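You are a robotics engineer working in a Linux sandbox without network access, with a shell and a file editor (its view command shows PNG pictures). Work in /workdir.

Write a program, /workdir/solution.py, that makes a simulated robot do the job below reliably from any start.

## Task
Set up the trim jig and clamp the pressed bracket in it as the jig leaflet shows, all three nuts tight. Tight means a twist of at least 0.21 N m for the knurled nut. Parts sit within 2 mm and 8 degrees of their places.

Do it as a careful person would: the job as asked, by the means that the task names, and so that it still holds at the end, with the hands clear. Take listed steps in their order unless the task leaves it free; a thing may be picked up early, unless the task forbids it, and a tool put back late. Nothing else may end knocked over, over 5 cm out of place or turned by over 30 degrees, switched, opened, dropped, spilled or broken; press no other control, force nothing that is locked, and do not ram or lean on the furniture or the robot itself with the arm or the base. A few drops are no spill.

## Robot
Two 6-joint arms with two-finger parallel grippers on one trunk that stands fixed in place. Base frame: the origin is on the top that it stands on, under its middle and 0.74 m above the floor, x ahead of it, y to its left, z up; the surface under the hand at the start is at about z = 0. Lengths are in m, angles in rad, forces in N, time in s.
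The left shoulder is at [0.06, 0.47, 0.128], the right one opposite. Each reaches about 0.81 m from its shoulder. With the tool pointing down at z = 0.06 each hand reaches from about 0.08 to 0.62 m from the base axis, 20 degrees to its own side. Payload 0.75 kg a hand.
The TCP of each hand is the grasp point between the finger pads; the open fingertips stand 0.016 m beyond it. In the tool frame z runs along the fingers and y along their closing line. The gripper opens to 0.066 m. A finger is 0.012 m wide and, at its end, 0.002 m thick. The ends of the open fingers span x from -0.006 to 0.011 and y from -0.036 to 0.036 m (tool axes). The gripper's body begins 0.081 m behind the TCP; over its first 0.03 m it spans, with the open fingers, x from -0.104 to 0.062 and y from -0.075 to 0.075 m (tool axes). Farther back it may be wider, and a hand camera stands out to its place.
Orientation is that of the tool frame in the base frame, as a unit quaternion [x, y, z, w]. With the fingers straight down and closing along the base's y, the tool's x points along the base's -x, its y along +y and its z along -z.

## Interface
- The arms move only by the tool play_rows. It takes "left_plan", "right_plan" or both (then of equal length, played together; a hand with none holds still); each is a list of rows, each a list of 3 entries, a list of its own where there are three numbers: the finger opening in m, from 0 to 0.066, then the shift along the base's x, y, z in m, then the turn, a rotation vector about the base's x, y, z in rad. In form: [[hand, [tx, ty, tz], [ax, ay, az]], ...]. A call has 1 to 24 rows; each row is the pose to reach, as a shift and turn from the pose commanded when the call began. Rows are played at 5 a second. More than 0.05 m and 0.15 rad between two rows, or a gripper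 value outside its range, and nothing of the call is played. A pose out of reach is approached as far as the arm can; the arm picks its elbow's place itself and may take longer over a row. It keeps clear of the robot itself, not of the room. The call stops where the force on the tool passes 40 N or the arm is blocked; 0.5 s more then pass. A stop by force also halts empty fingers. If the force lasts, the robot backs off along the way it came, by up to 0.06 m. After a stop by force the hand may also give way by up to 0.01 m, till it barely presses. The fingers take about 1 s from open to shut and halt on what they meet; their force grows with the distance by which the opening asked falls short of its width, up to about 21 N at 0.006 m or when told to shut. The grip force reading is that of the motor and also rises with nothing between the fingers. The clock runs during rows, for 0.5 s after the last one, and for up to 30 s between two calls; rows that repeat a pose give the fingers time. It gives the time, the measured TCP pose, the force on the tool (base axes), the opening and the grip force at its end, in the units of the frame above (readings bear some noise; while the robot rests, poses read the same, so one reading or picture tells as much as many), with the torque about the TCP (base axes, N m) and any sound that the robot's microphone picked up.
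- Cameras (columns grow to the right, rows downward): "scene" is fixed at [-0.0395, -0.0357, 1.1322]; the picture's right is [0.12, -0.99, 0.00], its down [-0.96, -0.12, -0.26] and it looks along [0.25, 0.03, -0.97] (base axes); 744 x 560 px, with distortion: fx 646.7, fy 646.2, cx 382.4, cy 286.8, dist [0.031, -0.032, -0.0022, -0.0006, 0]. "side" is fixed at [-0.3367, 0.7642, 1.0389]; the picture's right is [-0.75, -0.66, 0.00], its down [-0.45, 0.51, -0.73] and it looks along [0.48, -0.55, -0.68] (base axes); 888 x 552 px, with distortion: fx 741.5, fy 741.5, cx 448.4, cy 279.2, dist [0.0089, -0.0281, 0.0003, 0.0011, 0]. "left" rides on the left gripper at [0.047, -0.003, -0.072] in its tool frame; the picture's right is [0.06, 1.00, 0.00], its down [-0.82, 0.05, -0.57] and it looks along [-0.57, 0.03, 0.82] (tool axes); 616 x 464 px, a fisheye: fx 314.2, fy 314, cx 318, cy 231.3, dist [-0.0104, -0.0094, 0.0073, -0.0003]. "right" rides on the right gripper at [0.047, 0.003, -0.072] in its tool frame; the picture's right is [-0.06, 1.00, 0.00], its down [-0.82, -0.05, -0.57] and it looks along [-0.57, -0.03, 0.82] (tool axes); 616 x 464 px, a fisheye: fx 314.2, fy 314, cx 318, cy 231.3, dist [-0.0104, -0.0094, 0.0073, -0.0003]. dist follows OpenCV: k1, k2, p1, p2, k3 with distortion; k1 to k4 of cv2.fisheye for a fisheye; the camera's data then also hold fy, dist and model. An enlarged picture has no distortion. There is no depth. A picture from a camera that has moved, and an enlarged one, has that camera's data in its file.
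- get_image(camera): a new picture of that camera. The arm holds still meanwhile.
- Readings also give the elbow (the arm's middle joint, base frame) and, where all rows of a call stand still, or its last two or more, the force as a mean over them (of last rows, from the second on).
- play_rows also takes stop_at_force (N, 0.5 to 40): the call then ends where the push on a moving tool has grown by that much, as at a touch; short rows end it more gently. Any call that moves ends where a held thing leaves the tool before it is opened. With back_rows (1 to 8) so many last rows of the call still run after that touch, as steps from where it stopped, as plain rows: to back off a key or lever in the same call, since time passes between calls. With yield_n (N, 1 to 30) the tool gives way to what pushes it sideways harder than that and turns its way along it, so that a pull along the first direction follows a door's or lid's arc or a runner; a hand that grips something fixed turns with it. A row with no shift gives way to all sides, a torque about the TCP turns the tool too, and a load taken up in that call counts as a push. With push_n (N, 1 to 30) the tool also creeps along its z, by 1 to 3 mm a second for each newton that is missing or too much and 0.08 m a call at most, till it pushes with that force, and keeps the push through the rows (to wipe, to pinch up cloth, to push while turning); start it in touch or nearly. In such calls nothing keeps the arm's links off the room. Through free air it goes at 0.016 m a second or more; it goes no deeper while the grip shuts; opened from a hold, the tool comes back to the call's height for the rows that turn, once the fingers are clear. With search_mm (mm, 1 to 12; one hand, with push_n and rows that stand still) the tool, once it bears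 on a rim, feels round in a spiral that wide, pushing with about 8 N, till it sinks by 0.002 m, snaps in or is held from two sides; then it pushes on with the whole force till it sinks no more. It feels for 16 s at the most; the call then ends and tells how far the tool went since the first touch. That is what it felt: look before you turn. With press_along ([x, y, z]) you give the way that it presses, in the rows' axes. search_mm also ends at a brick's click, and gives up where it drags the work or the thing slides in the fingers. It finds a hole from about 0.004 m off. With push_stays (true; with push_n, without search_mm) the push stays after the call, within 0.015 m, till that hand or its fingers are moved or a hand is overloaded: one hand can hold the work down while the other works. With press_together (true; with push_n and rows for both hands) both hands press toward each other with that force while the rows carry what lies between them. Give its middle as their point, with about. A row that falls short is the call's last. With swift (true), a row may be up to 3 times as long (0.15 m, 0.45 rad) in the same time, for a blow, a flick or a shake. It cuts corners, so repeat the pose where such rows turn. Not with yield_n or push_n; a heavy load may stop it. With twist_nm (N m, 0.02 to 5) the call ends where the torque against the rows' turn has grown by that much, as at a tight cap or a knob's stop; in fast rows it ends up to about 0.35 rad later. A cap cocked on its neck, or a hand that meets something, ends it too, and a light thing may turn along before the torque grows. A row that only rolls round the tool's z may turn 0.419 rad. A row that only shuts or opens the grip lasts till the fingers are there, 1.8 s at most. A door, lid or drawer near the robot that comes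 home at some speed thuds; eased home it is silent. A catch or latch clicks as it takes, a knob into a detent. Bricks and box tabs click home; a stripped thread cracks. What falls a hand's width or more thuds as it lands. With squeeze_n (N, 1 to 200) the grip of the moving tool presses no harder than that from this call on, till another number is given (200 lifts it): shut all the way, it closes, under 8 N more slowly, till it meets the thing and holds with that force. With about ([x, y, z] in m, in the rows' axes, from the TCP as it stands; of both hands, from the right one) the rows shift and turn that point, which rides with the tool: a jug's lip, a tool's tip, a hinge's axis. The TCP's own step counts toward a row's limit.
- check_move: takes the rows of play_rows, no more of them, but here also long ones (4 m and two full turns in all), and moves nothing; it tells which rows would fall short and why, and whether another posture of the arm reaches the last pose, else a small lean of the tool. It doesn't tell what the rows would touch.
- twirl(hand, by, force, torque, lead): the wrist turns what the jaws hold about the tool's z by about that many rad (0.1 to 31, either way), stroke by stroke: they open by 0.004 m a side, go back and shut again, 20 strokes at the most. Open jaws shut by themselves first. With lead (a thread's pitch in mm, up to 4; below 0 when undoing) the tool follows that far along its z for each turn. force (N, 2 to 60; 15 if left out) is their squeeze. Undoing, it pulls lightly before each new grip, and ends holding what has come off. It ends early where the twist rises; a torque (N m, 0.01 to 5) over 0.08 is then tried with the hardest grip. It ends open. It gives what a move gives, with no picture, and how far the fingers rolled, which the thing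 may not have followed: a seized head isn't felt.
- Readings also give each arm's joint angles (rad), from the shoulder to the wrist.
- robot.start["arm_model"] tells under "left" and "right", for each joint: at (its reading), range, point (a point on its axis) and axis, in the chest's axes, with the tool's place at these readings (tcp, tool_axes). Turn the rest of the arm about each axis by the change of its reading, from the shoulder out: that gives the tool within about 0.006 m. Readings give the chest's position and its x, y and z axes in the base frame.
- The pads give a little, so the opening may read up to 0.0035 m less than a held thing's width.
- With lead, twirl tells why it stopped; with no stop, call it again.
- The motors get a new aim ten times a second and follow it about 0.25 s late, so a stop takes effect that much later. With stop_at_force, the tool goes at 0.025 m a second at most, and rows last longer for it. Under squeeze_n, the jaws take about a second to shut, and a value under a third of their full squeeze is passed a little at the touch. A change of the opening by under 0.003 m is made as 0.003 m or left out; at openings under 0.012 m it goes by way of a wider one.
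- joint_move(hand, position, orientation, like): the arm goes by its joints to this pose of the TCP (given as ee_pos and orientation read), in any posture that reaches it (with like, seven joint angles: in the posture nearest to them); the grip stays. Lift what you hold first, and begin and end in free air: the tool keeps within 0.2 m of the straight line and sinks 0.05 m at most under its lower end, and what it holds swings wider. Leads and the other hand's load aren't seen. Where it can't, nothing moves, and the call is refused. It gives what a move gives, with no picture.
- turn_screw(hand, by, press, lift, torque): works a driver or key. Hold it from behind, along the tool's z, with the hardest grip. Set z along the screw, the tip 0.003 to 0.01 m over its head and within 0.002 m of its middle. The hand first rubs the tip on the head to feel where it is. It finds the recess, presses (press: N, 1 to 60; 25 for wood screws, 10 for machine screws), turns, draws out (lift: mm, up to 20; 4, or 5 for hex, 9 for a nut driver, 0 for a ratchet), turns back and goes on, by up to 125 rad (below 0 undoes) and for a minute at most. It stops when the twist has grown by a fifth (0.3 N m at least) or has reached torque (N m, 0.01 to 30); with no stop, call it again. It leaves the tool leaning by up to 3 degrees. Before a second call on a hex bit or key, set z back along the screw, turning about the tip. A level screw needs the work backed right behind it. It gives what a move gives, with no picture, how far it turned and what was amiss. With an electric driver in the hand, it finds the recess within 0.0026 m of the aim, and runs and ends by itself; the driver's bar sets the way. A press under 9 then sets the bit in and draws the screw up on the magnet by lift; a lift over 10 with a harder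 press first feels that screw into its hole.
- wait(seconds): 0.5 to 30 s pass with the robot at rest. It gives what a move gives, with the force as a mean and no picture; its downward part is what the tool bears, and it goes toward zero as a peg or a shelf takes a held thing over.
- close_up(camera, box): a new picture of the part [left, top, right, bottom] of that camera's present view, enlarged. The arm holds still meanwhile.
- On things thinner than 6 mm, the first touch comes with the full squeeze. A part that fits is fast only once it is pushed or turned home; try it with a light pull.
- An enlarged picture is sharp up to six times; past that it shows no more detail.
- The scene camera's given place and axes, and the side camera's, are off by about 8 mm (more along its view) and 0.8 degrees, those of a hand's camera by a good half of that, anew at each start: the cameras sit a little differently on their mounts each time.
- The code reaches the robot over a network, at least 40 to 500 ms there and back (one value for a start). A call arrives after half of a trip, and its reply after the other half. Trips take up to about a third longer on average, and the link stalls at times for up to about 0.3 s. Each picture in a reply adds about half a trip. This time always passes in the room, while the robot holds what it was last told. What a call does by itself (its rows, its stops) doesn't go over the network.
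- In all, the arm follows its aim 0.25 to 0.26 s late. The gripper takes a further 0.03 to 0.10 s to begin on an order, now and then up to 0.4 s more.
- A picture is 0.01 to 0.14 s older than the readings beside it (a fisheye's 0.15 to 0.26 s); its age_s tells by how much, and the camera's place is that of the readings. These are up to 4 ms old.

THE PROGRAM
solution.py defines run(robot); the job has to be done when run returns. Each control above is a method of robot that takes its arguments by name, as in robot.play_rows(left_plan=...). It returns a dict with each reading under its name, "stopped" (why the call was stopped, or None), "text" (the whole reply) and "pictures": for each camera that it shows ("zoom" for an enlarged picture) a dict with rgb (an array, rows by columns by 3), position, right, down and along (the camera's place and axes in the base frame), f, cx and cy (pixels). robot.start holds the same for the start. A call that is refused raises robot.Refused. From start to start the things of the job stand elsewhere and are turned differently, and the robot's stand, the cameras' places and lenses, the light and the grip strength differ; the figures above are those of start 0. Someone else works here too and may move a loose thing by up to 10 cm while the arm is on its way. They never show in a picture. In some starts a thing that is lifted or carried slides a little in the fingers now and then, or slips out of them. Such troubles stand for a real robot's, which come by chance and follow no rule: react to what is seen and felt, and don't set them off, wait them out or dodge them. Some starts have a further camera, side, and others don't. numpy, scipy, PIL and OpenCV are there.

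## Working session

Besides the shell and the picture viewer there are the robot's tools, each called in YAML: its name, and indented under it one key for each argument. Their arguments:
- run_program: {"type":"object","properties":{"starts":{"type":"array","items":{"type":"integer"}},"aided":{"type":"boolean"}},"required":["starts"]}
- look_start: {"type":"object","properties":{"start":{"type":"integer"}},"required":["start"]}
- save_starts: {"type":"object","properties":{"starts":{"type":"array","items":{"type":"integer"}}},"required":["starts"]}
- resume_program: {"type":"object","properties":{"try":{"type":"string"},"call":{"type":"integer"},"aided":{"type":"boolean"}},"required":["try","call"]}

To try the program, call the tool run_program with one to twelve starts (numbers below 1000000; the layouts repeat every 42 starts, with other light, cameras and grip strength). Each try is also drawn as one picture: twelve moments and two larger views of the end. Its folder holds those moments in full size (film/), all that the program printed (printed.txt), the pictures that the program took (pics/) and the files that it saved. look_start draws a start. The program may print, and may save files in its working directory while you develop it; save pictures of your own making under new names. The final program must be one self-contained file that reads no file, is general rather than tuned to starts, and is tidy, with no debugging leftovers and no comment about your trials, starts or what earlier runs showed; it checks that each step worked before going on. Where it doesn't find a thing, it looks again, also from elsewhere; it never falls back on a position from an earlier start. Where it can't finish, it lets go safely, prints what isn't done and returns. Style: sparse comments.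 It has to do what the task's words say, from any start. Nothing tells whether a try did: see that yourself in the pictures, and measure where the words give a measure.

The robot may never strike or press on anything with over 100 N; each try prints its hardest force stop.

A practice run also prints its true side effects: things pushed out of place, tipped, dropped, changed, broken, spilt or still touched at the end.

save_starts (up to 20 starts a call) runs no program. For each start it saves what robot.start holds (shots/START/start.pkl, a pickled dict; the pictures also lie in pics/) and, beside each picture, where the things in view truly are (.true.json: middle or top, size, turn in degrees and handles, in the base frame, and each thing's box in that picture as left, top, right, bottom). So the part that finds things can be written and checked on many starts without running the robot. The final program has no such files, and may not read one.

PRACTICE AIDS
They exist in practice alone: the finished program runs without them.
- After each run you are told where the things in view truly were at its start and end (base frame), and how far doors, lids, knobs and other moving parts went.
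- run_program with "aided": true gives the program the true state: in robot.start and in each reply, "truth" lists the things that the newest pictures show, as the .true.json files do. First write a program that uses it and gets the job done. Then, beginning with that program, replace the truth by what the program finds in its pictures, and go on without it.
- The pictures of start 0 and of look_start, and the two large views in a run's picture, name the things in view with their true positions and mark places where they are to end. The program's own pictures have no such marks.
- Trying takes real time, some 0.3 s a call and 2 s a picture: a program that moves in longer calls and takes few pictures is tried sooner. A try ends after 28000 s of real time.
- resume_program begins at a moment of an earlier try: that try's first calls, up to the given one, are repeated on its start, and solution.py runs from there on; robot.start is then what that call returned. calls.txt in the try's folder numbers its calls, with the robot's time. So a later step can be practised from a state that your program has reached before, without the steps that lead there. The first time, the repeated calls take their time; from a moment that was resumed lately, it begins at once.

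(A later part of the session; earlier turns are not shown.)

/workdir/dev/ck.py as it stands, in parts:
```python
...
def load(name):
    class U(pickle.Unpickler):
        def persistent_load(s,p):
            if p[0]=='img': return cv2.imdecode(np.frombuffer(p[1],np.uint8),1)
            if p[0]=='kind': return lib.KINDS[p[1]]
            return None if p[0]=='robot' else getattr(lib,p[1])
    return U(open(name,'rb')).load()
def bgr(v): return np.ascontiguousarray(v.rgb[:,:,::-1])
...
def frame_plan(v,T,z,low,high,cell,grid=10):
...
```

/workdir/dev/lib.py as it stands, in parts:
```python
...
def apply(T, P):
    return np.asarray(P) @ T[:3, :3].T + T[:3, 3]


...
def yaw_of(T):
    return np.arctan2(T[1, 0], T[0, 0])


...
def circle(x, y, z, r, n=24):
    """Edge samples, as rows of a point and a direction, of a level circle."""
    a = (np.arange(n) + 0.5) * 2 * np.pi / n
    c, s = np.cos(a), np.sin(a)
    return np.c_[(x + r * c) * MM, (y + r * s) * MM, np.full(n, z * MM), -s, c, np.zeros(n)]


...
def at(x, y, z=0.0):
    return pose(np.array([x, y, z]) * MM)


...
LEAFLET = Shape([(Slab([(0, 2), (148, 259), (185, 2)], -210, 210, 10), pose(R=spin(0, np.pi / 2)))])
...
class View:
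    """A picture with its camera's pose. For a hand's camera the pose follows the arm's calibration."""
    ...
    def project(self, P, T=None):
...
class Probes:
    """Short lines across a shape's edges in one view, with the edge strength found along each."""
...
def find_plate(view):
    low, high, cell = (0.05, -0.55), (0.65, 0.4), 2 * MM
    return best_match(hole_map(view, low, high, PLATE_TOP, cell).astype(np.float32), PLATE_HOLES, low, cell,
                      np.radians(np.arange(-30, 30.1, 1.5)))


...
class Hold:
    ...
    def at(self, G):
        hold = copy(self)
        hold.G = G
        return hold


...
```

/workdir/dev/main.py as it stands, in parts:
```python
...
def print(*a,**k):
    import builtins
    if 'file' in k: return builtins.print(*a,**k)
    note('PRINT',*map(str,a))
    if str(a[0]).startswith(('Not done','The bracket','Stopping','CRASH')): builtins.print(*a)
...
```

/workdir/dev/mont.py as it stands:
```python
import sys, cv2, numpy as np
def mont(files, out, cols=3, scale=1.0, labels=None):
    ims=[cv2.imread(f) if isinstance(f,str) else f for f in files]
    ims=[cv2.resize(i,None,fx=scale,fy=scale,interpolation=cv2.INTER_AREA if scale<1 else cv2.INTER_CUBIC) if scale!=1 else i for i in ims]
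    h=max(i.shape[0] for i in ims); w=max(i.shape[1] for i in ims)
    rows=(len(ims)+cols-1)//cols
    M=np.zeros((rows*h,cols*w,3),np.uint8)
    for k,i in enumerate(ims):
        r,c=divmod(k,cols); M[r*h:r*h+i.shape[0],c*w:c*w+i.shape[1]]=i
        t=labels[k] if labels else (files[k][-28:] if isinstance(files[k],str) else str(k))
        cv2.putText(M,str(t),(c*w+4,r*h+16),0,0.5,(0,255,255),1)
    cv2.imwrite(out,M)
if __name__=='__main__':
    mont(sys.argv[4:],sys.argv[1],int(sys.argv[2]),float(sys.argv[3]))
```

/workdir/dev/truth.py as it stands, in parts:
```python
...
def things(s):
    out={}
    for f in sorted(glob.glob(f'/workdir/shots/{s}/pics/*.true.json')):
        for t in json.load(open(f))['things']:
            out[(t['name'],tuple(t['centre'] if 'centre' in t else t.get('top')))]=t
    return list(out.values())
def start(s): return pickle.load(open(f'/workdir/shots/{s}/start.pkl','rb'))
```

```bash
cd /workdir; cat src/45_find.py src/35_colour.py
```

```text
# ---------------------------------------------------------------- finding things

TABLE_LOW, TABLE_HIGH = np.array([-0.04, -0.86]), np.array([0.68, 0.54])
PATCH_CELL = 1.5 * MM


def level_grid(low, high, z, cell):
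    xs, ys = (np.arange(a, b, cell) for a, b in zip(low, high))
    return np.stack(np.broadcast_arrays(xs[:, None], ys[None], z), -1)


def pooled(views, P, values):
    """The mean over the views of values(view, pixels) at a grid of points; near, steep views count most."""
    total, weights = 0, np.full(P.shape[:2], 0.05, np.float32)
    for view in views:
        d = P - view.eye
        distance = np.linalg.norm(d, axis=2)
        near = distance < 0.5
        if not near.any():
            continue
        uv = view.project(P).astype(np.float32)
        weight = sample(free_pixels(view), uv) * view.inside(uv) * ramp(distance, 0.5, 0.3) * d[..., 2] ** 2 / distance ** 2
        weight = weight.astype(np.float32)
        total, weights = total + values(view, uv) * weight[..., None], weights + weight
    return total / weights[..., None], weights


def peaks(score, floor, apart):
    """Index pairs of the local maxima above a floor, best first."""
    found = np.argwhere((score >= grey_dilation(score, (apart, apart))) & (score > floor))
    return found[np.argsort(-score[tuple(found.T)])]


def coloured_spots(views, world, colours, low, high):
    """For each colour, the places at which most views see it."""
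    cell, levels = 4 * MM, np.array([11, 19, 27, 35, 43, 55]) * MM
    votes = []
    for z in levels:
        P = level_grid(low, high, z, cell)
        vote, weight = pooled(views, P, lambda view, uv: np.dstack([sample(colour_map(view, c), uv) for c in colours]))
        vote[(world.gaps(P) < 6 * MM) | (weight < 0.5)] = -1
        votes.append(np.atleast_3d(cv2.GaussianBlur(vote, (0, 0), 1.0)))
    votes = np.array(votes)
    return {colour: [np.r_[low + cell * ij, levels[votes[:, ij[0], ij[1], k].argmax()]]
                     for ij in peaks(votes[..., k].max(0), -0.25, 5)[:12]] for k, colour in enumerate(colours)}


def nearest_views(views, p, count, things=()):
    """The views that see the place best."""
    around = p + np.vstack([np.eye(3), -np.eye(3)[:2]]) * 0.012
    worth = [np.sqrt(view.scale(p)) * visible(view, around, things).mean() ** 2
             if view.inside(view.project(p), 8) and np.linalg.norm(p - view.eye) < 0.5 else 0 for view in views]
    return [views[i] for i in np.argsort(worth)[::-1][:count] if worth[i] > 0.3 * max(worth)]


@cache
def silhouette(kind, degrees):
    """The kind's silhouette when its axis leans by that much from the line of sight, toward the columns."""
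    half = int(kind.shape.radius * 1.2 / PATCH_CELL) + 1
    uv = ((kind.body - kind.centre) @ spin(1, np.radians(degrees)).T)[:, :2] / PATCH_CELL + half
    fine = np.zeros((3 * (2 * half + 1),) * 2, np.uint8)
    fine[tuple(np.round(uv[:, ::-1] * 3 + 1).astype(int).T)] = 1
    fine = cv2.morphologyEx(fine, cv2.MORPH_CLOSE, disc(5))
    return cv2.resize(fine.astype(np.float32), (2 * half + 1,) * 2, interpolation=cv2.INTER_AREA)


def directions():
    rings = [(0, 1), (15, 6), (30, 12), (45, 18), (60, 20), (75, 24), (90, 24), (108, 20), (126, 16), (145, 10), (180, 1)]
    return np.array([spin(2, 2 * np.pi * k / n) @ spin(1, np.radians(tilt)) @ Z for tilt, n in rings for k in range(n)])


def silhouette_poses(kind, p, views, things):
    """For each direction of a round part's axis, its best pose near p and the share of its colour found there."""
    size, slack = silhouette(kind, 0).shape[0], 12
    line = (np.arange(size + 2 * slack) - size // 2 - slack) * PATCH_CELL
    shifts = np.stack(np.meshgrid(*[np.arange(-5, 6) * 2 * MM] * 3), -1).reshape(-1, 3)
    axes = directions()
    scores, areas = np.zeros((len(axes), len(shifts))), np.zeros(len(axes))
    for view in views:
        R = frame_along(p - view.eye)
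        P = p + line[None, :, None] * R[:, 0] + line[:, None, None] * R[:, 1]
        before = P[::3, ::3] - R[:, 2] * 0.008
        seen = (visible(view, before.reshape(-1, 3), things) | (before[..., 2].ravel() < 0)).reshape(before.shape[:2])
        seen = cv2.resize(seen.astype(np.float32), P.shape[:2])
        patch = sample(colour_map(view, kind.colour), view.project(P))
        patch = np.where(patch > 0, patch, patch * (0.3 + 0.7 * seen)) * view.inside(view.project(P))
        places = (shifts @ R[:, :2] / PATCH_CELL + slack)[None]
        windows = sliding_window_view(patch.astype(np.float32), (size, size)).reshape(-1, size * size)
        masks = np.array([cv2.warpAffine(silhouette(kind, int(np.round(np.degrees(np.arccos(np.clip(z, -1, 1))) / 6) * 6)),
                                         cv2.getRotationMatrix2D((size // 2,) * 2, -np.degrees(np.arctan2(y, x)), 1),
                                         (size, size)).ravel() for x, y, z in axes @ R])
        scores += [sample(match.reshape(2 * slack + 1, -1), places)[0] for match in masks @ windows.T]
        areas += masks.sum(1)
    R = np.array([frame_along(axis) for axis in axes])
    return pose(p + shifts[scores.argmax(1)] - R @ kind.centre, R), scores.max(1) / len(views), scores.max(1) / areas


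def edge_field(views, low, high, z, cell):
    """Strength and direction (as a doubled angle) of the edges that the views agree on at the level z."""
    def doubled(view, uv):
        image = sample(view.smooth(), uv)
        gx, gy = (cv2.Sobel(image, cv2.CV_32F, *order, scale=0.25) for order in ((0, 1), (1, 0)))
        power = (gx * gx + gy * gy).sum(2) + 0.01
        return np.dstack([(gy * gy - gx * gx).sum(2) / power, -2 * (gx * gy).sum(2) / power])

    return cv2.GaussianBlur(pooled(views, level_grid(low, high, z, cell), doubled)[0].astype(np.float32), (0, 0), 0.8)


def level_poses(shape, views, low, high, z, yaws, count, cell=2 * MM):
    """The likeliest poses of a shape that lies level on the height z, by the edges that show from above."""
    edges = shape.edges(Z)
    edges = edges[(np.abs(edges[:, 5]) < 0.1) & (edges[:, 2] > 2 * MM)]
    edges = edges[shape.distance(edges[:, None, :3] + np.arange(1, 30, 2)[:, None] * MM * Z).min(1) > -0.2 * MM]
    groups = np.round(edges[:, 2] / (8 * MM))
    layers = [edges[groups == g] for g in np.unique(groups)]
    fields = [edge_field(views, low, high, z + layer[:, 2].mean(), cell) for layer in layers]
    half = int(np.linalg.norm(edges[:, :2], axis=1).max() / cell) + 2
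    scores = np.zeros((len(yaws),) + fields[0].shape[:2], np.float32)
    for score, yaw in zip(scores, yaws):
        for layer, field in zip(layers, fields):
            x, y, _, dx, dy, _ = moved(flat(0, 0, yaw), layer).T
            for k, part in enumerate((dx * dx - dy * dy, 2 * dx * dy)):
                kernel = np.zeros((2 * half + 1,) * 2, np.float32)
                np.add.at(kernel, (np.round(x / cell).astype(int) + half, np.round(y / cell).astype(int) + half), part)
                score += cv2.filter2D(field[..., k], -1, kernel / len(edges), borderType=cv2.BORDER_CONSTANT)
    return [flat(*(low + cell * ij), yaws[scores[:, ij[0], ij[1]].argmax()], z)
            for ij in peaks(scores.max(0), 0.05, 7)[:count]]


def best_fit(shape, guesses, views, doubt, things=()):
    """The best of the fits from several guesses, and its support."""
    fits = [fit(shape, T, nearest_views(views, apply(T, shape.middle), 6), doubt, things) for T in guesses]
    return max(fits, key=lambda f: f[1], default=(None, 0.0))


def levelled(kind, T, world):
    """The pose with the part exactly upright or lying on its support, if it nearly is."""
    tilt = np.degrees(angle(T[:3, 2], Z))
    lying = kind.round and kind is not WASHERS and abs(tilt - 90) < 7
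    if not (lying or min(tilt, 180 - tilt) < (9 if kind.colour != 'grey' else 2)):
        return T
    R = frame_along(T[:3, 2] * ((1, 1, 0) if lying else Z), T[:3, 0])
    level = pose(apply(T, kind.centre) - R @ kind.centre, R)
    P = apply(level, kind.skin)
    rises = np.arange(-5, 5, 0.25) * MM
    gaps = world.gaps(P + rises[:, None, None] * Z)
    beside = gaps[-1] < 2 * MM
    free = gaps[:, ~beside].min(1, initial=1) > 0
    if free[0] or not free[-1]:
        return T
    borne = P[~beside & (gaps[free.argmax()] < 0.8 * MM)]
    if kind.round and not lying and np.hypot(*(borne.mean(0) - apply(level, kind.centre))[:2]) > 6 * MM:
        return T
    return shifted(level, (rises[free.argmax()] - 0.1 * MM) * Z)


def astray(kind, T, world):
    """By how much the part would float or sink in."""
    return max(abs(world.gaps(apply(T, kind.skin)).min()) - 1.5 * MM, 0)


def recognise(kinds, p, views, world):
    """Which of the round kinds lies at p and how: (merit, kind, pose). A merit over 1 is a sure find."""
    things = world.things()
    views = nearest_views(views, p, 7, things)
    if len(views) < 2:
        return 0.0, None, None
    trials = {kind: silhouette_poses(kind, p, views, things) for kind in kinds}
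    most = max(evidence.max() for _, evidence, _ in trials.values())
    found = [(0.0, None, None)]
    for kind, (poses, evidence, share) in trials.items():
        gap = np.array([world.gaps(apply(T, kind.skin)).min() for T in poses])
        promise = evidence / max(most, 1e-9) - 20 * np.maximum(np.abs(gap) - 3 * MM, 0)
        promise[0] += 0.1
        chosen = []
        for i in np.argsort(-promise):
            if promise[i] < max(promise.max() - 0.15, 0.6) or share[i] < 0.15 or len(chosen) == 5:
                break
            if any(angle(poses[i, :3, 2], poses[j, :3, 2]) < 0.6 for j in chosen):
                continue
            chosen.append(i)
            lean = 0.03 if i == 0 else 0.2
            T, found_edges = fit(kind.shape, poses[i], views[:5], [2 * MM] * 3 + [lean] * 3, things)
            T = levelled(kind, T, world)
            found.append((found_edges + 0.5 * evidence[i] / most + 0.3 * min(share[i], 0.7) - 40 * astray(kind, T, world)
                          + 0.04 * (T[2, 2] > 0.9999), kind, T))
            if i == 0 and found[-1][0] > 1.25:
                break
    return max(found, key=lambda f: f[0])


def find_round_parts(kinds, views, world, low, high):
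    """Pegs and nuts, as (merit, kind, pose)."""
    colours = sorted({kind.colour for kind in kinds})
    found = []
    for colour, spots in coloured_spots(views, world, colours, low, high).items():
        alike = [kind for kind in ORDER if kind.colour == colour]
        for p in spots:
            if not any(kind.shape.distance(apply(inv(T), p[None]))[0] < 4 * MM for merit, kind, T in found if merit > 1):
                found += [f for f in [recognise(alike, p, views, world)] if f[1]]
    return found


def find_fixtures(views, world):
    """Adds the rack, the leaflet and the tray with its parts, and notes where the table ends."""
    plate, sliding = world.plate, [2 * MM, 2 * MM, 1e-4, 1e-4, 1e-4, 0.02]
    x, y = plate[:2, 3]
    low, high = np.array([0.08, TABLE_LOW[1]]), np.array([TABLE_HIGH[0], y - 0.1])
    yaws = yaw_of(plate) + np.radians(np.arange(-30, 31, 3))
    world.fixtures[LEAFLET] = plate @ at(180, 0)
    for shape, corners in ((RACK, ((x - 0.2, y + 0.13), (x + 0.2, y + 0.45))), (FULL_TRAY, (low, high))):
        T, found_edges = best_fit(shape, level_poses(shape, views, *np.array(corners), 0, yaws, 2), views, sliding)
        if found_edges > 0.3:
            world.fixtures[TRAY if shape is FULL_TRAY else shape] = T
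    if TRAY in world.fixtures:
        world.parts += [Part(STRAPS if shape is STRAP else WASHERS, world.fixtures[TRAY] @ T) for shape, T in TRAY_PLACES]
    P = level_grid((0.25, -1.0), (0.55, y - 0.3), 0.0, 5 * MM)
    wood, weight = pooled(views, P, lambda view, uv: sample(colour_map(view, 'wood'), uv)[..., None])
    table = ((wood[..., 0] > 0.3) & (weight > 0.2)).mean(0) > 0.3
    world.right_wall = min(P[0, np.convolve(table, np.ones(3), 'same').argmax() - 1, 1], -0.58) - 0.013


def find_flat_parts(kind, views, world, low, high):
    """Brackets, straps or washers that lie about level on the table or on something, as (merit, kind, pose)."""
    things, found = world.things(), []
    yaws = np.radians([0] if kind.round else np.arange(0, 180, 2.5) if kind is BRACKETS else np.arange(0, 360, 6))
    for z in np.array([0, 19, 38] if kind is BRACKETS else [0, 4, 15, 19, 41, 51, 67]) * MM:
        for T in level_poses(kind.shape, views, low, high, z, yaws, 3):
            if abs(world.gaps(apply(T, kind.skin)).min()) < 5 * MM:
                T, found_edges = best_fit(kind.shape, [T], views, [2 * MM] * 3 + [3 * MM / kind.shape.radius] * 3, things)
                T = levelled(kind, right_way_round(T, views) if kind is BRACKETS else T, world)
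                found.append((0.65 + found_edges - 40 * astray(kind, T, world), kind, T))
    return found


def find_parts(kinds, views, world, low=TABLE_LOW, high=TABLE_HIGH):
    """Parts of these kinds that the world does not know yet, as (merit, kind, pose), best first."""
    low, high = np.maximum(low, TABLE_LOW), np.minimum(high, TABLE_HIGH)
    coloured = [kind for kind in kinds if kind.colour != 'grey']
    found = find_round_parts(coloured, views, world, low, high) if coloured else []
    found += [f for kind in kinds if kind not in coloured for f in find_flat_parts(kind, views, world, low, high)]
    return sorted(found, key=lambda f: -f[0])


def right_way_round(T, views):
    """Of the bracket's two half turns, the one at which its pin holes are seen."""
    near = [view for view in views if view.scale(T[:3, 3]) > 700]
    return max((T, T @ flat(0, 0, np.pi)), key=lambda S: support(PIN_HOLES, S, near))
# ---------------------------------------------------------------- colours

def ramp(x, low, high):
    return np.clip((x - low) / (high - low), 0, 1)


def tones(view):
    """Brightness, redness and blueness of each pixel, as logarithms."""
    L = np.log(cv2.GaussianBlur(view.rgb.astype(np.float32), (0, 0), 0.8) + 8)
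    return np.dstack([L.mean(2), L[..., 0] - L[..., 1], L[..., 2] - L[..., 1]])


def free_pixels(view):
    """1 where the picture shows neither the hand's own fingers nor the lens's rim."""
    if 'free' not in view.cache:
        uv = np.stack(np.meshgrid(*(np.arange(3, n, 6.0) for n in view.size)), -1)
        free = visible(view, view.eye + 0.2 * view.rays(uv), []).reshape(uv.shape[:2]).astype(np.uint8)
        view.cache['free'] = cv2.resize(cv2.erode(free, disc(3)), tuple(view.size.tolist()))
    return view.cache['free']


def learn_tints(arm, views, plate):
    """Notes how the grey plate and the wooden table look to this hand's camera."""
    grid = np.stack(np.meshgrid(np.linspace(-1, 1, 12), np.linspace(-1, 1, 12), 1.0), -1).reshape(-1, 3)
    on_plate = apply(plate, grid * (0.1, 0.13, PLATE_TOP))
    on_table = grid * (0.25, 0.14, 0) + (0.36, 0.42 * arm.side, 0)
    arm.tints = []
    for P in (on_plate, on_table):
        seen = [sample(tones(v), v.project(P[ok])[None])[0] for v in views if (ok := visible(v, P, [])).any()]
        arm.tints.append(np.vstack(seen))
    grey, wood = arm.tints
    arm.tints = np.median(grey, 0), np.median(wood[wood[:, 2] < np.percentile(wood[:, 2], 40)], 0)


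def colour_map(view, colour):
    """How much each pixel has this colour, from -1 to 1; 0 where it cannot be told."""
    if colour not in view.cache:
        grey, wood = view.arm.tints
        light, red, blue = np.moveaxis(tones(view) - grey * np.float32((0, 1, 1)), -1, 0)
        wooden = blue / (wood - grey)[2]
        reddish, bluish = ramp(red + 0.4 * blue, 0.22, 0.42), ramp(blue - red, 0.08, 0.28)
        if colour == 'red':
            chance = reddish
        elif colour == 'blue':
            chance = bluish
        elif colour == 'brass':
            chance = np.maximum(ramp(wooden, 1.15, 1.5) * (1 - reddish), ramp(wood[0] - light, -0.35, -0.5) / 2)
        elif colour == 'wood':
            chance = ramp(wooden, 0.35, 0.6) * ramp(wooden, 1.5, 1.2) * (1 - reddish)
        elif colour == 'grey':
            chance = ramp(wooden, 0.6, 0.35) * (1 - reddish) * (1 - bluish)
        else:
            size = int(min(0.04 * view.f[0] / view.eye[2], 400))
            around = cv2.morphologyEx(np.ascontiguousarray(light), cv2.MORPH_CLOSE, np.ones((size, size), np.uint8))
            chance = ramp(around - light - 0.55 * np.maximum(wooden, 0), 0.15, 0.42) * (1 - reddish) * (1 - bluish)
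        view.cache[colour] = packed((2 * chance - 1) * free_pixels(view))
    return view.cache[colour]
```

```bash
cd /workdir; cat src/20_view.py src/25_fit.py src/30_calib.py; cat dev/devlog.py dev/main.py dev/build.py; pkill -f mem.log; ps aux | head -20
```

```text
# ---------------------------------------------------------------- pictures

PACKING = np.float32(4096)


def given_pose(picture):
    return pose(picture['position'], np.column_stack([picture[k] for k in ('right', 'down', 'along')]))


class View:
    """A picture with its camera's pose. For a hand's camera the pose follows the arm's calibration."""

    def __init__(self, picture, arm=None):
        self.rgb, self.arm = picture['rgb'], arm
        self.size = np.array(self.rgb.shape[1::-1])
        self.f = np.array([picture['f'], picture.get('fy', picture['f'])])
        self.centre = np.array([picture['cx'], picture['cy']])
        self.model, self.dist = picture.get('model'), picture.get('dist')
        self.T = given_pose(picture)
        self.cache = {}
        if arm:
            self.reading, self.width = arm.plain_ik(self.T @ inv(arm.nominal_mount))[0], arm.width
            self.update()

    def update(self):
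        self.tool = self.arm.fk(self.reading + self.arm.offsets)
        self.T = self.tool @ self.arm.mount

    @property
    def eye(self):
        return self.T[:3, 3]

    def project(self, P, T=None):
        T = self.T if T is None else T
        C = (np.asarray(P) - T[:3, 3]) @ T[:3, :3]
        if self.model == 'fisheye':
            r = np.maximum(np.hypot(C[..., 0], C[..., 1]), 1e-9)
            a = np.minimum(np.arctan2(r, C[..., 2]), 1.5)
            k, s = self.dist, a * a
            xy = C[..., :2] * (a * (1 + s * (k[0] + s * (k[1] + s * (k[2] + s * k[3])))) / r)[..., None]
        else:
            xy = C[..., :2] / np.maximum(C[..., 2:], 1e-4)
            if self.model:
                k1, k2, p1, p2, k3 = self.dist
                x, y, s = xy[..., 0], xy[..., 1], np.minimum((xy ** 2).sum(-1), 1.2)
                g = 1 + s * (k1 + s * (k2 + s * k3))
                xy = np.stack([x * g + 2 * p1 * x * y + p2 * (s + 2 * x * x),
                               y * g + 2 * p2 * x * y + p1 * (s + 2 * y * y)], -1)
        return xy * self.f + self.centre

    def rays(self, uv):
        uv = np.asarray(uv, float).reshape(-1, 1, 2)
        K = np.array([[self.f[0], 0, self.centre[0]], [0, self.f[1], self.centre[1]], [0, 0, 1]])
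        undistort = cv2.fisheye.undistortPoints if self.model == 'fisheye' else cv2.undistortPoints
        xy = undistort(uv, K, np.array(self.dist, float) if self.model else None).reshape(-1, 2)
        return unit(np.c_[xy, np.ones(len(xy))]) @ self.T[:3, :3].T

    def inside(self, uv, margin=2):
        ok = ((uv >= margin) & (uv <= self.size - 1 - margin)).all(-1)
        if self.model == 'fisheye':
            ok &= np.linalg.norm((uv - self.centre) / self.f, axis=-1) < 1.02
        return ok

    def scale(self, p):
        """Pixels per metre at point p."""
        return self.f[0] / np.linalg.norm(p - self.eye)

    def grey(self):
        return cv2.GaussianBlur(self.rgb.astype(np.float32).mean(2), (0, 0), 0.6)

    def smooth(self):
        if 'smooth' not in self.cache:
            self.cache['smooth'] = packed(np.log(cv2.GaussianBlur(self.rgb.astype(np.float32), (0, 0), 0.8) + 25))
        return self.cache['smooth']

    def grain(self):
        """The usual step between near pixels where there is no edge."""
        if 'grain' not in self.cache:
            image = self.smooth()[::3] / PACKING
            steps = np.linalg.norm(image[:, 2:] - image[:, :-2], axis=2)
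            self.cache['grain'] = max(float(np.median(steps[steps > 0])), 0.006)
        return self.cache['grain']


def packed(image):
    return (image * PACKING).astype(np.int16)


def sample(image, uv):
    """Bilinear samples of an image, packed or not, at pixel places of shape (n, m, 2)."""
    values = cv2.remap(image, np.asarray(uv, np.float32), None, cv2.INTER_LINEAR, borderMode=cv2.BORDER_REPLICATE)
    return values / PACKING if image.dtype == np.int16 else values


def disc(n):
    return cv2.getStructuringElement(cv2.MORPH_ELLIPSE, (int(n) | 1, int(n) | 1))


def plan_view(view, image, low, high, z, cell):
    """The image as seen from above on the level z; rows run along x, columns along y."""
    xs, ys = (np.arange(a, b, cell) for a, b in zip(low, high))
    P = np.stack(np.broadcast_arrays(xs[:, None], ys[None], z), -1)
    uv = view.project(P)
    return sample(image, uv), view.inside(uv)


def best_match(score, points, low, cell, yaws):
    """The place and yaw at which the given plane points collect the highest mean score."""
    pad = int(np.linalg.norm(points[:, :2], axis=1).max() / cell) + 2
    padded = np.pad(score, pad)
    best = (-np.inf, None)
    for yaw in yaws:
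        total = np.zeros_like(score)
        for i, j in np.round(points @ spin(2, yaw)[:2].T / cell).astype(int) + pad:
            total += padded[i:i + score.shape[0], j:j + score.shape[1]]
        at = np.unravel_index(total.argmax(), total.shape)
        if total[at] / len(points) > best[0]:
            best = total[at] / len(points), flat(*(np.array(low) + np.array(at) * cell), yaw)
    return best
# ---------------------------------------------------------------- fitting shapes to pictures

FINGER = np.array([(-85, -30, 33, 6, 28), (-45, -25, 29, 6, 28), (-20, -16, 18, 2.5, 17),
                   (0, -6, 13, 0, 7.5), (16, 0, 9.5, 0, 2.2)]) * MM


def in_fingers(P, width, margin):
    """Whether points in the tool frame lie in a finger. FINGER rows: z, x from, x to, inner and outer face."""
    x0, x1, y0, y1 = (np.interp(P[..., 2], FINGER[:, 0], column) for column in FINGER.T[1:])
    y = np.abs(P[..., 1]) - width / 2
    return ((P[..., 0] > x0 - margin) & (P[..., 0] < x1 + margin) & (y > y0 - margin / 3) & (y < y1 + margin)
            & (P[..., 2] < FINGER[-1, 0] + margin))


def visible(view, P, things):
    """Whether the view sees the points past its own fingers and past the things (shape, pose)."""
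    way = unit(view.eye - P)
    seen = view.inside(view.project(P), 4)
    if view.arm:
        out = np.minimum(np.arange(0.02, 0.125, 0.003), np.linalg.norm(view.eye - P, axis=1)[:, None])
        seen &= ~in_fingers(apply(inv(view.tool), view.eye - out[..., None] * way[:, None]), view.width, 1.5 * MM).any(1)
    steps = np.r_[0.7, 1.4, 2.2, 3.2, 4.5, np.arange(6, 30, 2.0), np.arange(30, 110, 4.0)] * MM
    for shape, T in things:
        d = apply(T, shape.middle) - P
        near = seen & (np.linalg.norm(np.cross(d, way), axis=1) < shape.radius) & ((d * way).sum(1) > -shape.radius)
        if near.any():
            rays = P[near, None] + steps[:, None] * way[near, None]
            seen[near] = shape.distance(apply(inv(T), rays), 0.0).min(1) > -0.12 * MM
    return seen


class Probes:
    """Short lines across a shape's edges in one view, with the edge strength found along each."""

    def __init__(self, view, shape, T, reach, others=()):
        edges = shape.edges(apply(inv(T), view.eye))
        world = moved(T, edges)
        along = view.project(world[:, :3] + 0.5 * MM * world[:, 3:]) - view.project(world[:, :3])
        self.scale = view.f[0] / np.linalg.norm(world[:, :3] - view.eye, axis=1)
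        keep = np.linalg.norm(along, axis=1) > 0.12 * MM * self.scale
        keep[keep] = visible(view, world[keep, :3], [(shape, T), *others])
        self.view, self.points, self.scale = view, edges[keep, :3], self.scale[keep]
        self.count = len(self.points)
        if not self.count:
            return
        along = unit(along[keep])
        self.uv, self.normal = view.project(world[keep, :3]), along[:, ::-1] * (1, -1)
        n = int(np.clip(reach * np.median(self.scale), 4, 60))
        self.offsets = np.arange(-n, n + 1.0)
        lines = self.uv[:, None] + np.arange(-n - 1, n + 2)[:, None] * self.normal[:, None]
        length = np.clip(0.3 * MM * self.scale, 0.7, 3)[:, None, None]
        colour = sum(sample(view.smooth(), lines + k * length * along[:, None]) for k in (-1, 0, 1)) / 3
        step = np.linalg.norm(colour[:, 2:] - colour[:, :-2], axis=2) * view.inside(lines[:, 1:-1])
        ridge = np.maximum(step - grey_opening(step, (1, 9)) - view.grain(), 0)
        crest = step / np.maximum(grey_dilation(step, (1, 5)), 1e-6)
        self.strength = ridge / (ridge + 3 * view.grain()) * crest ** 4

    def across(self, T):
        return ((self.view.project(apply(T, self.points)) - self.uv) * self.normal).sum(1)

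    def pull(self, T, blur):
        """Where the edges lie near the present ones, how sure that is, and the blur in pixels."""
        sigma = np.maximum(blur * self.scale, 0.8)
        gap = self.offsets - self.across(T)[:, None]
        chance = self.strength * np.exp(-0.5 * (gap / sigma[:, None]) ** 2)
        total = chance.sum(1)
        return (chance * gap).sum(1) / np.maximum(total, 1e-9), total / (total + 0.5), sigma

    def support(self, T):
        gap = np.abs(self.offsets - self.across(T)[:, None])
        return (self.strength * (gap < np.maximum(0.25 * MM * self.scale, 1.0)[:, None])).max(1)


def fit(shape, T, views, doubt, others=(), axes=np.eye(3), blur=None):
    """Refines a pose to the edges in the views, and tells the share of edges that it then finds.

    doubt holds the spread of the given pose: shifts along the axes and turns about them."""
    doubt = np.array(doubt, float)
    middle = apply(T, shape.middle)
    blur = blur or max(doubt[:3].max(), 0.5 * MM)

    def posed(x):
        return pose(middle + axes @ x[:3], turn(axes @ x[3:])) @ pose(-middle) @ T

    x = np.zeros(6)
    for last in (False, False, False, True):
        probes = [p for p in (Probes(view, shape, posed(x), 2.5 * blur, others) for view in views) if p.count]
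        if not probes:
            return T, 0.0
        slopes = [np.stack([p.across(posed(x + d)) for d in np.eye(6) * 1e-5], 1) / 1e-5 for p in probes]
        for _ in range(4):
            H, g = np.diag(doubt ** -2.0), -x / doubt ** 2
            for p, J in zip(probes, slopes):
                gap, sure, sigma = p.pull(posed(x), blur)
                weight = sure / sigma ** 2 / 4
                H, g = H + J.T @ (J * weight[:, None]), g + J.T @ (gap * weight)
            x = x + 1.3 * np.linalg.solve(H, g)
            blur = 0.15 * MM if last else max(blur * 0.8, 0.15 * MM)
    return posed(x), np.concatenate([p.support(posed(x)) for p in probes]).mean()


def support(shape, T, views, others=()):
    probes = [p for p in (Probes(view, shape, T, MM, others) for view in views) if p.count]
    return np.concatenate([p.support(T) for p in probes]).mean() if probes else 0.0
# ---------------------------------------------------------------- calibration

def hole_map(view, low, high, z, cell=1.5 * MM):
    """How much each place on the level z looks like the middle of a dark hole."""
    grey, seen = plan_view(view, np.log(view.grey() + 4), low, high, z, cell)
    core = cv2.GaussianBlur(grey, (0, 0), 2.5 * MM / cell)
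    ring = disc(26 * MM / cell).astype(np.float32)
    ring[cv2.distanceTransform(np.pad(ring, 1).astype(np.uint8), cv2.DIST_L2, 3)[1:-1, 1:-1] > 1.5] = 0
    darkest = cv2.erode(cv2.GaussianBlur(grey, (0, 0), 1.0), ring.astype(np.uint8))
    return cv2.GaussianBlur(np.clip(darkest - core, 0, 0.4) * seen / 0.4, (0, 0), 1.5 * MM / cell)


def find_plate(view):
    low, high, cell = (0.05, -0.55), (0.65, 0.4), 2 * MM
    return best_match(hole_map(view, low, high, PLATE_TOP, cell).astype(np.float32), PLATE_HOLES, low, cell,
                      np.radians(np.arange(-30, 30.1, 1.5)))


def dark_spots(view, size):
    """Middles of the dark, round spots of about the given size in pixels."""
    grey = view.grey()
    around = cv2.morphologyEx(grey, cv2.MORPH_CLOSE, disc(2 * size))
    n, labels, stats, middles = cv2.connectedComponentsWithStats((grey < 0.68 * around).astype(np.uint8))
    spots = []
    for i in np.flatnonzero((stats[:, 4] > max(12, 0.08 * size ** 2)) & (stats[:, 4] < 2 * size ** 2)):
        x, y, w, h, area = stats[i]
        spread = np.linalg.eigvalsh(np.cov(np.nonzero(labels[y:y + h, x:x + w] == i)))
        if area > 0.95 * 4 * np.pi * np.sqrt(max(spread.prod(), 0)) and spread[1] < 4 * spread[0]:
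            spots.append(middles[i])
    spots = np.reshape(spots, (-1, 2))
    return spots[view.inside(spots, size * 0.7)]


def match_holes(view, holes, doubt):
    """Pairs holes with dark spots in a view whose direction is off by up to doubt (rad)."""
    spots = dark_spots(view, min(14 * MM * view.f[0] / abs(view.eye[2] - PLATE_TOP), 60))
    best = (0, np.zeros(0, int), np.zeros((0, 2)))
    if len(spots) < 5:
        return best[1:]
    seen, known = view.rays(spots), unit(holes - view.eye)
    spacing = 0.048 * view.scale(holes.mean(0))
    tried = []
    for j, i in zip(*np.nonzero(seen @ known.T > np.cos(doubt))):
        w = np.cross(seen[j], known[i]) @ view.T[:3, :3]
        if any(np.linalg.norm(w - old) < 0.015 for old in tried):
            continue
        tried.append(w)
        x = np.r_[0, 0, 0, w]
        for reach in (0.25 * spacing, 0.15 * spacing, 0.08 * spacing, 2.0, 1.0):
            uv = view.project(holes, view.T @ twist(x))
            gaps = np.linalg.norm(uv[:, None] - spots, axis=2)
            found = np.flatnonzero(gaps.min(1) < reach)
            if len(found) < 5:
                break
            paired = spots[gaps.argmin(1)[found]]
            J = np.stack([(view.project(holes[found], view.T @ twist(x + d)) - uv[found]).ravel() / 1e-5
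                          for d in np.eye(6) * 1e-5], 1)
            x = x + np.linalg.solve(J.T @ J + np.diag([300] * 3 + [10] * 3), J.T @ (paired - uv[found]).ravel())
        else:
            score = len(found) - np.linalg.norm(x[:3]) / 0.02 - np.linalg.norm(x[3:]) / 0.08
            if score > best[0]:
                best = score, found, paired
    return best[1:]


class Calibration:
    """Fits joint offsets, camera mounts, the arms' feet and the plate's place to the holes that the hands see."""

    def __init__(self, arms, plate):
        self.arms, self.plate, self.sightings = arms, plate, []
        self.prior = np.r_[plate[:2, 3], yaw_of(plate), np.zeros(17 * len(arms))]
        one_arm = [0.025, 0.006, 0.007, 0.06, 0.025, 0.06] + [0.005] * 3 + [0.006] * 3 + [0.004, 0.004, 0.002, 0.007, 0.007]
        self.spread = np.r_[0.015, 0.015, 0.02, one_arm * len(arms)]
        self.x = self.prior.copy()

    def use(self, x):
        self.plate = flat(*x[:3])
        for arm, values in zip(self.arms, x[3:].reshape(-1, 17)):
            arm.offsets, arm.mount_error = values[:6].copy(), values[6:12].copy()
            foot = pose(arm.base * (1, 1, 0))
            arm.stand = foot @ twist(np.r_[values[12:], 0]) @ inv(foot)
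        for view, _, _ in self.sightings:
            view.update()

    def misses(self):
        return [view.project(apply(self.plate, holes)) - spots for view, holes, spots in self.sightings]

    def add(self, view, doubt):
        found, spots = match_holes(view, apply(self.plate, PLATE_HOLES), doubt)
        if len(found) < 7:
            return False
        self.sightings.append((view, PLATE_HOLES[found], spots))
        before = self.x
        self.fit()
        if max(np.median(np.linalg.norm(m, axis=1)) for m in self.misses()) > 1.5:
            self.sightings.pop()
            self.x = before
            self.use(before)
            view.update()
            return False
        return True

    def fit(self):
        def residuals(x):
            self.use(x)
            misses = np.concatenate(self.misses()).ravel() / 0.5
            return np.r_[misses / (1 + misses ** 2 / 4) ** 0.25, (x - self.prior) / self.spread]

        self.x = least_squares(residuals, self.x, x_scale=self.spread, max_nfev=15, ftol=1e-4).x
        self.use(self.x)
import pickle, time
class Spy:
    def __init__(s,robot): s._r=robot; s.start=robot.start; s.Refused=robot.Refused; s.n=0; s.truth=robot.start.get('truth')
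    def __getattr__(s,k):
        f=getattr(s._r,k)
        def g(**a):
            r=f(**a); s.n+=1
            if r.get('truth'): s.truth=r['truth']
            if 'clock' in r: s.clock=r['clock']
            return r
        return g
def dump_views(views,name,**extra):
    out=[]
    for v in views:
        d={k:x for k,x in v.__dict__.items() if k not in('arm','cache','rgb')}
        d['png']=cv2.imencode('.png',v.rgb)[1]; d['hand']=v.arm.name if v.arm else None; out.append(d)
    pickle.dump(dict(views=out,**extra),open(name,'wb'))
np.set_printoptions(precision=2,suppress=True,linewidth=170)
class _P(pickle.Pickler):
    def persistent_id(s,o):
        if isinstance(o,Spy): return ('robot',)
        if isinstance(o,type) and globals().get(o.__name__) is o and o.__module__==Spy.__module__: return ('cls',o.__name__)
        if isinstance(o,np.ndarray) and o.dtype==np.uint8 and o.ndim==3 and o.size>200000:
            return ('img',cv2.imencode('.png',o)[1].tobytes())
        if type(o).__name__=="Kind" : return ("kind",o.name)
        if isinstance(o,Shape): return ("cls",[k for k,x in globals().items() if x is o][0])
        return None
def save_state(name,o):
    with open(name,'wb') as f: _P(f,4).dump(o)
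def load_state(name,robot):
    class U(pickle.Unpickler):
        def persistent_load(s,p):
            if p[0]=='img': return cv2.imdecode(np.frombuffer(p[1],np.uint8),1)
            if p[0]=='kind': return KINDS[p[1]]
            return robot if p[0]=='robot' else globals()[p[1]]
    return U(open(name,'rb')).load()
KINDS={k.name:k for k in ORDER}
NOTE=dict(n=0,robot=None,ims=[])
def draw_fit(v,shape,T,size=360):
    k=size/v.size.max(); im=cv2.resize(np.ascontiguousarray(v.rgb[:,:,::-1]),None,fx=k,fy=k,interpolation=cv2.INTER_AREA)
    p=Probes(v,shape,T,0.001,())
    if p.count:
        for uv,s in zip(p.uv,p.support(T)): cv2.circle(im,tuple((((uv+0.5)*k-0.5)*16).astype(int)),10,(0,255,0) if s>0.3 else (255,0,255),-1,cv2.LINE_AA,4)
    return im
def note(what,*a):
    n=NOTE['robot'].n if NOTE['robot'] else 0
    if a and isinstance(a[0],View):
        im=draw_fit(*a[:3]); cv2.putText(im,'%d %s'%(n,what),(2,12),0,0.45,(0,255,255)); cv2.imwrite('n%04d_%s.jpg'%(n,what),im); a=a[3:]
    print(n,what,*[np.round(x,2) if not isinstance(x,str) else x for x in a],flush=True,file=NOTE.setdefault('f',None) or NOTE.update(f=open('log.txt','w')) or NOTE['f'])
import traceback
def desc(s):
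    T=s.tool; R=T[:3,:3]
    return '%s(%.0f,%.0f,%.0f t%.0f o%.0f)'%(s.arm.name[0],*(T[:3,3]*1e3),np.degrees(np.arccos(-R[2,2])),s.opening*1e3)
_run=run; _Job=Job
def print(*a,**k):
    import builtins
    if 'file' in k: return builtins.print(*a,**k)
    note('PRINT',*map(str,a))
    if str(a[0]).startswith(('Not done','The bracket','Stopping','CRASH')): builtins.print(*a)
class Job(_Job):
    def __init__(s,robot): _Job.__init__(s,robot); NOTE['job']=s
    def install(s,kind):
        note('== install',kind.name,time.process_time())
        if kind is RESTS: save_state('w0.pkl',(s.arms,s.world))
        _Job.install(s,kind)
    def recover(s,t):
        note('TEXT',' | '.join(l for l in s.busy.reply['text'].split('\n') if not l.startswith(('left_','right_','chest','clock','right joints','left joints')))[:300])
        save_state('t%d.pkl'%s.robot.n,(s.arms,s.world)); _Job.recover(s,t)
def run(robot):
    robot=Spy(robot); NOTE['robot']=robot
    try: _run(robot)
    except Exception: print('CRASH',traceback.format_exc()[-700:])
    j=NOTE['job']; save_state('ck.pkl',(j.arms,j.world)); note('END',time.process_time())
import sys,glob,os
os.chdir('/workdir')
parts=sorted(glob.glob('src/*.py'))
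src='\n\n'.join(open(f).read().rstrip('\n')+'\n' for f in parts)
open('dev/lib.py','w').write(src+open('dev/kinds.py').read())
for f in sys.argv[1:]: src+='\n\n'+open(f).read()
open('solution.py','w').write(src)
compile(src,'solution.py','exec'); print(len(src.splitlines()),'lines')
USER       PID %CPU %MEM    VSZ   RSS TTY      STAT START   TIME COMMAND
root         1  0.4  0.3  65764 13724 ?        S<Ll 07:06   1:24 /process_api --firecracker-init --addr 0.0.0.0:2024 --max-ws-buffer-size 32768 --block-local-connections --log-vsock-port 5002 --control-vsock-port 5001 --listen-vsock-port 2024 --tcp-readiness-only --auth-required
root         2  0.0  0.0      0     0 ?        S    07:06   0:00 [kthreadd]
root         3  0.0  0.0      0     0 ?        S    07:06   0:00 [pool_workqueue_release]
root         4  0.0  0.0      0     0 ?        I<   07:06   0:00 [kworker/R-rcu_gp]
root         5  0.0  0.0      0     0 ?        I<   07:06   0:00 [kworker/R-sync_wq]
root         6  0.0  0.0      0     0 ?        I<   07:06   0:00 [kworker/R-kvfree_rcu_reclaim]
root         7  0.0  0.0      0     0 ?        I<   07:06   0:00 [kworker/R-slub_flushwq]
root         8  0.0  0.0      0     0 ?        I<   07:06   0:00 [kworker/R-netns]
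root        10  0.0  0.0      0     0 ?        I<   07:06   0:00 [kworker/0:0H-kblockd]
root        13  0.0  0.0      0     0 ?        I<   07:06   0:00 [kworker/R-mm_percpu_wq]
root        14  0.0  0.0      0     0 ?        S    07:06   0:00 [ksoftirqd/0]
root        15  0.0  0.0      0     0 ?        I    07:06   0:03 [rcu_preempt]
root        16  0.0  0.0      0     0 ?        S    07:06   0:00 [rcu_exp_par_gp_kthread_worker/0]
root        17  0.0  0.0      0     0 ?        S    07:06   0:00 [rcu_exp_gp_kthread_worker]
root        18  0.0  0.0      0     0 ?        S    07:06   0:00 [migration/0]
root        19  0.0  0.0      0     0 ?        I<   07:06   0:00 [kworker/R-vmap_drain]
root        20  0.0  0.0      0     0 ?        I<   07:06   0:00 [kworker/R-vmap_drain_helpers]
root        21  0.0  0.0      0     0 ?        S    07:06   0:00 [cpuhp/0]
root        22  0.0  0.0      0     0 ?        S    07:06   0:00 [cpuhp/1]
```

```bash
cd /workdir; cat dev/truth.py; ls shots/7 shots/7/pics; python3 - <<'E'
import json,glob
d=json.load(open(glob.glob('shots/7/pics/*scene*.true.json')[0]))
print(str(d)[:1500])
E
cat dev/ck.py; cat dev/m20.py
```

```text
import json,glob,pickle
def things(s):
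    out={}
    for f in sorted(glob.glob(f'/workdir/shots/{s}/pics/*.true.json')):
        for t in json.load(open(f))['things']:
            out[(t['name'],tuple(t['centre'] if 'centre' in t else t.get('top')))]=t
    return list(out.values())
def start(s): return pickle.load(open(f'/workdir/shots/{s}/start.pkl','rb'))
shots/7:
pics
start.pkl

shots/7/pics:
000_left.json
000_left.png
000_left.true.json
000_right.json
000_right.png
000_right.true.json
000_scene.json
000_scene.png
000_scene.true.json
000_side.json
000_side.png
000_side.true.json
{'time_s': 0.0, 'things': [{'name': 'black rest button', 'centre': [0.566, 0.3, 0.016], 'size': [0.022, 0.022, 0.032], 'yaw': 86.0, 'tilt': 0, 'foot_top_z': [0.0, 0.032], 'box': [390, 136, 399, 149]}, {'name': 'black rest button', 'centre': [0.519, 0.273, 0.011], 'size': [0.022, 0.022, 0.032], 'yaw': -87.0, 'tilt': 90, 'foot_top_z': [-0.004, 0.026], 'box': [380, 155, 394, 167]}, {'name': 'black rest button', 'centre': [0.182, -0.092, 0.011], 'size': [0.022, 0.022, 0.032], 'yaw': 90.0, 'tilt': 90, 'foot_top_z': [-0.004, 0.026], 'box': [354, 353, 371, 367]}, {'name': 'brass locating pin', 'centre': [0.18, 0.169, 0.023], 'size': [0.022, 0.022, 0.046], 'yaw': 72.0, 'tilt': 0, 'foot_top_z': [0.0, 0.046], 'box': [289, 262, 300, 274]}, {'name': 'brass locating pin', 'centre': [0.155, 0.224, 0.023], 'size': [0.022, 0.022, 0.046], 'yaw': 34.0, 'tilt': 0, 'foot_top_z': [0.0, 0.046], 'box': [266, 250, 277, 263]}, {'name': 'red guide post', 'centre': [0.291, 0.342, 0.036], 'size': [0.021, 0.021, 0.072], 'yaw': -62.0, 'tilt': 0, 'foot_top_z': [0.0, 0.072], 'box': [285, 176, 298, 196]}, {'name': 'red guide post', 'centre': [0.486, 0.092, 0.018], 'size': [0.021, 0.021, 0.072], 'yaw': -103.0, 'tilt': 71, 'foot_top_z': [-0.008, 0.043], 'box': [410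, 209, 435, 231]}, {'name': 'blue heel post', 'centre': [0.146, 0.019, 0.02], 'size': [0.022, 0.022, 0.04], 'yaw': -147.0, 'tilt': 0, 'foot_top_z': [0.0, 0.04], 'box': [314, 322, 325, 334]}, {'name': 'blue heel post', 'centre': [0.236, 0.234, 0.02], 
from lib import *
import lib, pickle
np.set_printoptions(precision=2,suppress=True,linewidth=170)
def load(name):
    class U(pickle.Unpickler):
        def persistent_load(s,p):
            if p[0]=='img': return cv2.imdecode(np.frombuffer(p[1],np.uint8),1)
            if p[0]=='kind': return lib.KINDS[p[1]]
            return None if p[0]=='robot' else getattr(lib,p[1])
    return U(open(name,'rb')).load()
def bgr(v): return np.ascontiguousarray(v.rgb[:,:,::-1])
def planimg(v,z,low,high,cell,grid=0.05,gain=1):
    im,ok=plan_view(v,v.rgb,low,high,z,cell); im=np.ascontiguousarray(np.clip(im[::-1,::-1,::-1]*float(gain),0,255).astype(np.uint8)); H,W=im.shape[:2]
    for x in np.arange(np.ceil(low[0]/grid),high[0]/grid)*grid:
        r=int(round(H-1-(x-low[0])/cell)); im[r,::4]=(0,255,255); cv2.putText(im,'%.0f'%(x*1e3),(0,r-2),0,0.35,(0,255,255))
    for y in np.arange(np.ceil(low[1]/grid),high[1]/grid)*grid:
        c=int(round(W-1-(y-low[1])/cell)); im[::4,c]=(0,255,255); cv2.putText(im,'%.0f'%(y*1e3),(c+2,10),0,0.35,(0,255,255))
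    return im
import json,glob
def from_pic(f,arm,width=0.066):
    d=json.load(open(f[:-4]+'.json')); d['rgb']=np.ascontiguousarray(cv2.imread(f)[:,:,::-1])
    if arm: arm.width=width
    return View(d,arm)
def draw(v,items,others=(),k=1.0,crop=None,im=None):
    im=bgr(v) if im is None else im
    if k!=1: im=cv2.resize(im,None,fx=k,fy=k,interpolation=cv2.INTER_CUBIC)
    for shape,T in items:
        p=Probes(v,shape,T,0.001,others)
        if not p.count: continue
        for uv,n,s in zip(p.uv,p.normal,p.support(T)):
            c=((uv+0.5)*k-0.5)*16; t=n[::-1]*(1,-1)*24
            cv2.line(im,tuple((c-t).astype(int)),tuple((c+t).astype(int)),(0,255,0) if s>0.3 else (255,0,255),1,cv2.LINE_AA,4)
    if crop is not None:
        u=(v.project(crop[0])*k).astype(int); h=crop[1]; im=np.pad(im,((h,h),(h,h),(0,0))); u=np.clip(u,0,np.array(im.shape[1::-1])-2*h); im=im[u[1]:u[1]+2*h,u[0]:u[0]+2*h].copy()
    return im
from mont import mont
def frame_plan(v,T,z,low,high,cell,grid=10):
    xs,ys=(np.arange(a,b,cell) for a,b in zip(low,high))
    P=np.stack(np.broadcast_arrays(xs[None],ys[::-1,None],z),-1)*1e-3
    im=np.ascontiguousarray(sample(v.rgb,v.project(apply(T,P)))[:,:,::-1]); H,W=im.shape[:2]
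    for x in np.arange(np.ceil(low[0]/grid),high[0]/grid)*grid:
        c=min(int(round((x-low[0])/cell)),W-1); im[::4,c]=(0,255,255); cv2.putText(im,'%.0f'%x,(c+2,H-3),0,0.35,(0,255,255))
    for y in np.arange(np.ceil(low[1]/grid),high[1]/grid)*grid:
        r=max(H-1-int(round((y-low[1])/cell)),0); im[r,::4]=(0,255,255); cv2.putText(im,'%.0f'%y,(2,r-2),0,0.35,(0,255,255))
    return im
def zooms(run):
    """call number -> zoom picture file"""
    calls=[int(l.split()[0]) for l in open(run+'/calls.txt') if 'close_up' in l]
    fs=sorted(glob.glob(run+'/pics/*zoom.png'),key=lambda f:int(f.split('/')[-1].split('_')[0]))
    assert len(fs)==len(calls),(len(fs),len(calls))
    return dict(zip(calls,fs))
from ck import *
import time,sys
def desc(s):
    T=s.tool; R=T[:3,:3]
    return '%s(%.0f,%.0f,%.0f t%.0f o%.0f)'%(s.arm.name[0],*(T[:3,3]*1e3),np.degrees(np.arccos(-R[2,2])),s.opening*1e3)
for s in sys.argv[1:]:
    arms,W=load(f'../data/w{s}.pkl' if s.isdigit() else s); print('== start',s,W.plate[:2,3]*1e3,np.degrees(yaw_of(W.plate)).round(),'wall',W.right_wall)
    t0=time.process_time()
    for kind in ORDER:
        for _ in kind.seats:
            t=time.process_time()
            todo=W.loose(kind); goals=seats_for(W,kind)
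            if not todo: print(kind.name,'none'); break
            res=[(plan(W,arms,p,goals),p) for p in todo]
            if min(r[0][0] for r in res)>2.3: res=[(plan(W,arms,p,goals,stopovers(W,p)),p) for p in todo]
            res=[r for r in res if r[0][1]]
            if not res:
                print(kind.name,'NO PLAN',[(p.middle*1e3).round() for p in todo]); p=todo[0]; g=goals[0]; p.T,p.seat=g.T,g.seat; continue
            (cost,steps),p=min(res,key=lambda r:r[0][0])
            if cost>1.6 or p.T[2,2]<0.99: print('%-12s tilt%4.0f cost %.2f %.1fs'%(kind.name,np.degrees(angle(p.T[:3,2],Z)),cost,time.process_time()-t),' ; '.join(desc(a)+'>'+desc(b) for a,b in steps))
            p.T,p.seat=steps[-1][1].place.T,steps[-1][1].place.seat
    print('cpu',time.process_time()-t0)
```

```bash
cd /workdir/dev; cat > l1.py <<'E'
from ck import *
import truth
ims=[]
for s in (0,7,14,20,28,33):
    st=truth.start(s); v=View(st['pictures']['scene'])
    sc,plate=find_plate(v)
    im=frame_plan(v,plate,0.0,(100,-400),(480,400),2.0,50)
    print(s,plate[:2,3],np.degrees(yaw_of(plate)), set(t['name'] for t in truth.things(s)))
    u=v.project(apply(plate,(0.26,0,0.13))).astype(int)
    c=bgr(v)
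    p=Probes(v,LEAFLET,plate@at(180,0),0.001,())
    for uv in p.uv: cv2.circle(c,tuple(uv.astype(int)),1,(0,0,255),-1)
    c=np.pad(c,((200,200),(200,200),(0,0)))[u[1]+200-130:u[1]+200+130,u[0]+200-220:u[0]+200+220]
    ims.append(c)
cv2.imwrite('/tmp/m.png',np.vstack([np.hstack(ims[i:i+3]) for i in (0,3)]))
E
python3 l1.py
```

```text
0 [ 0.33 -0.03] 0.0 {'pressed seat bracket', 'brass locating pin', 'thick washer', 'red guide post', 'black rest button', 'blue heel post', 'clamp strap'}
7 [ 0.34 -0.04] 0.0 {'pressed seat bracket', 'brass locating pin', 'thick washer', 'red guide post', 'black rest button', 'blue heel post', 'clamp strap'}
14 [ 0.35 -0.15] 0.0 {'pressed seat bracket', 'brass locating pin', 'thick washer', 'red guide post', 'black rest button', 'blue heel post', 'clamp strap'}
20 [ 0.33 -0.03] 0.0 {'pressed seat bracket', 'brass locating pin', 'thick washer', 'red guide post', 'black rest button', 'blue heel post', 'clamp strap'}
28 [ 0.32 -0.15] 0.0 {'pressed seat bracket', 'brass locating pin', 'thick washer', 'red guide post', 'black rest button', 'blue heel post', 'clamp strap'}
33 [ 0.3  -0.15] 0.0 {'pressed seat bracket', 'brass locating pin', 'thick washer', 'red guide post', 'black rest button', 'blue heel post', 'clamp strap'}
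```

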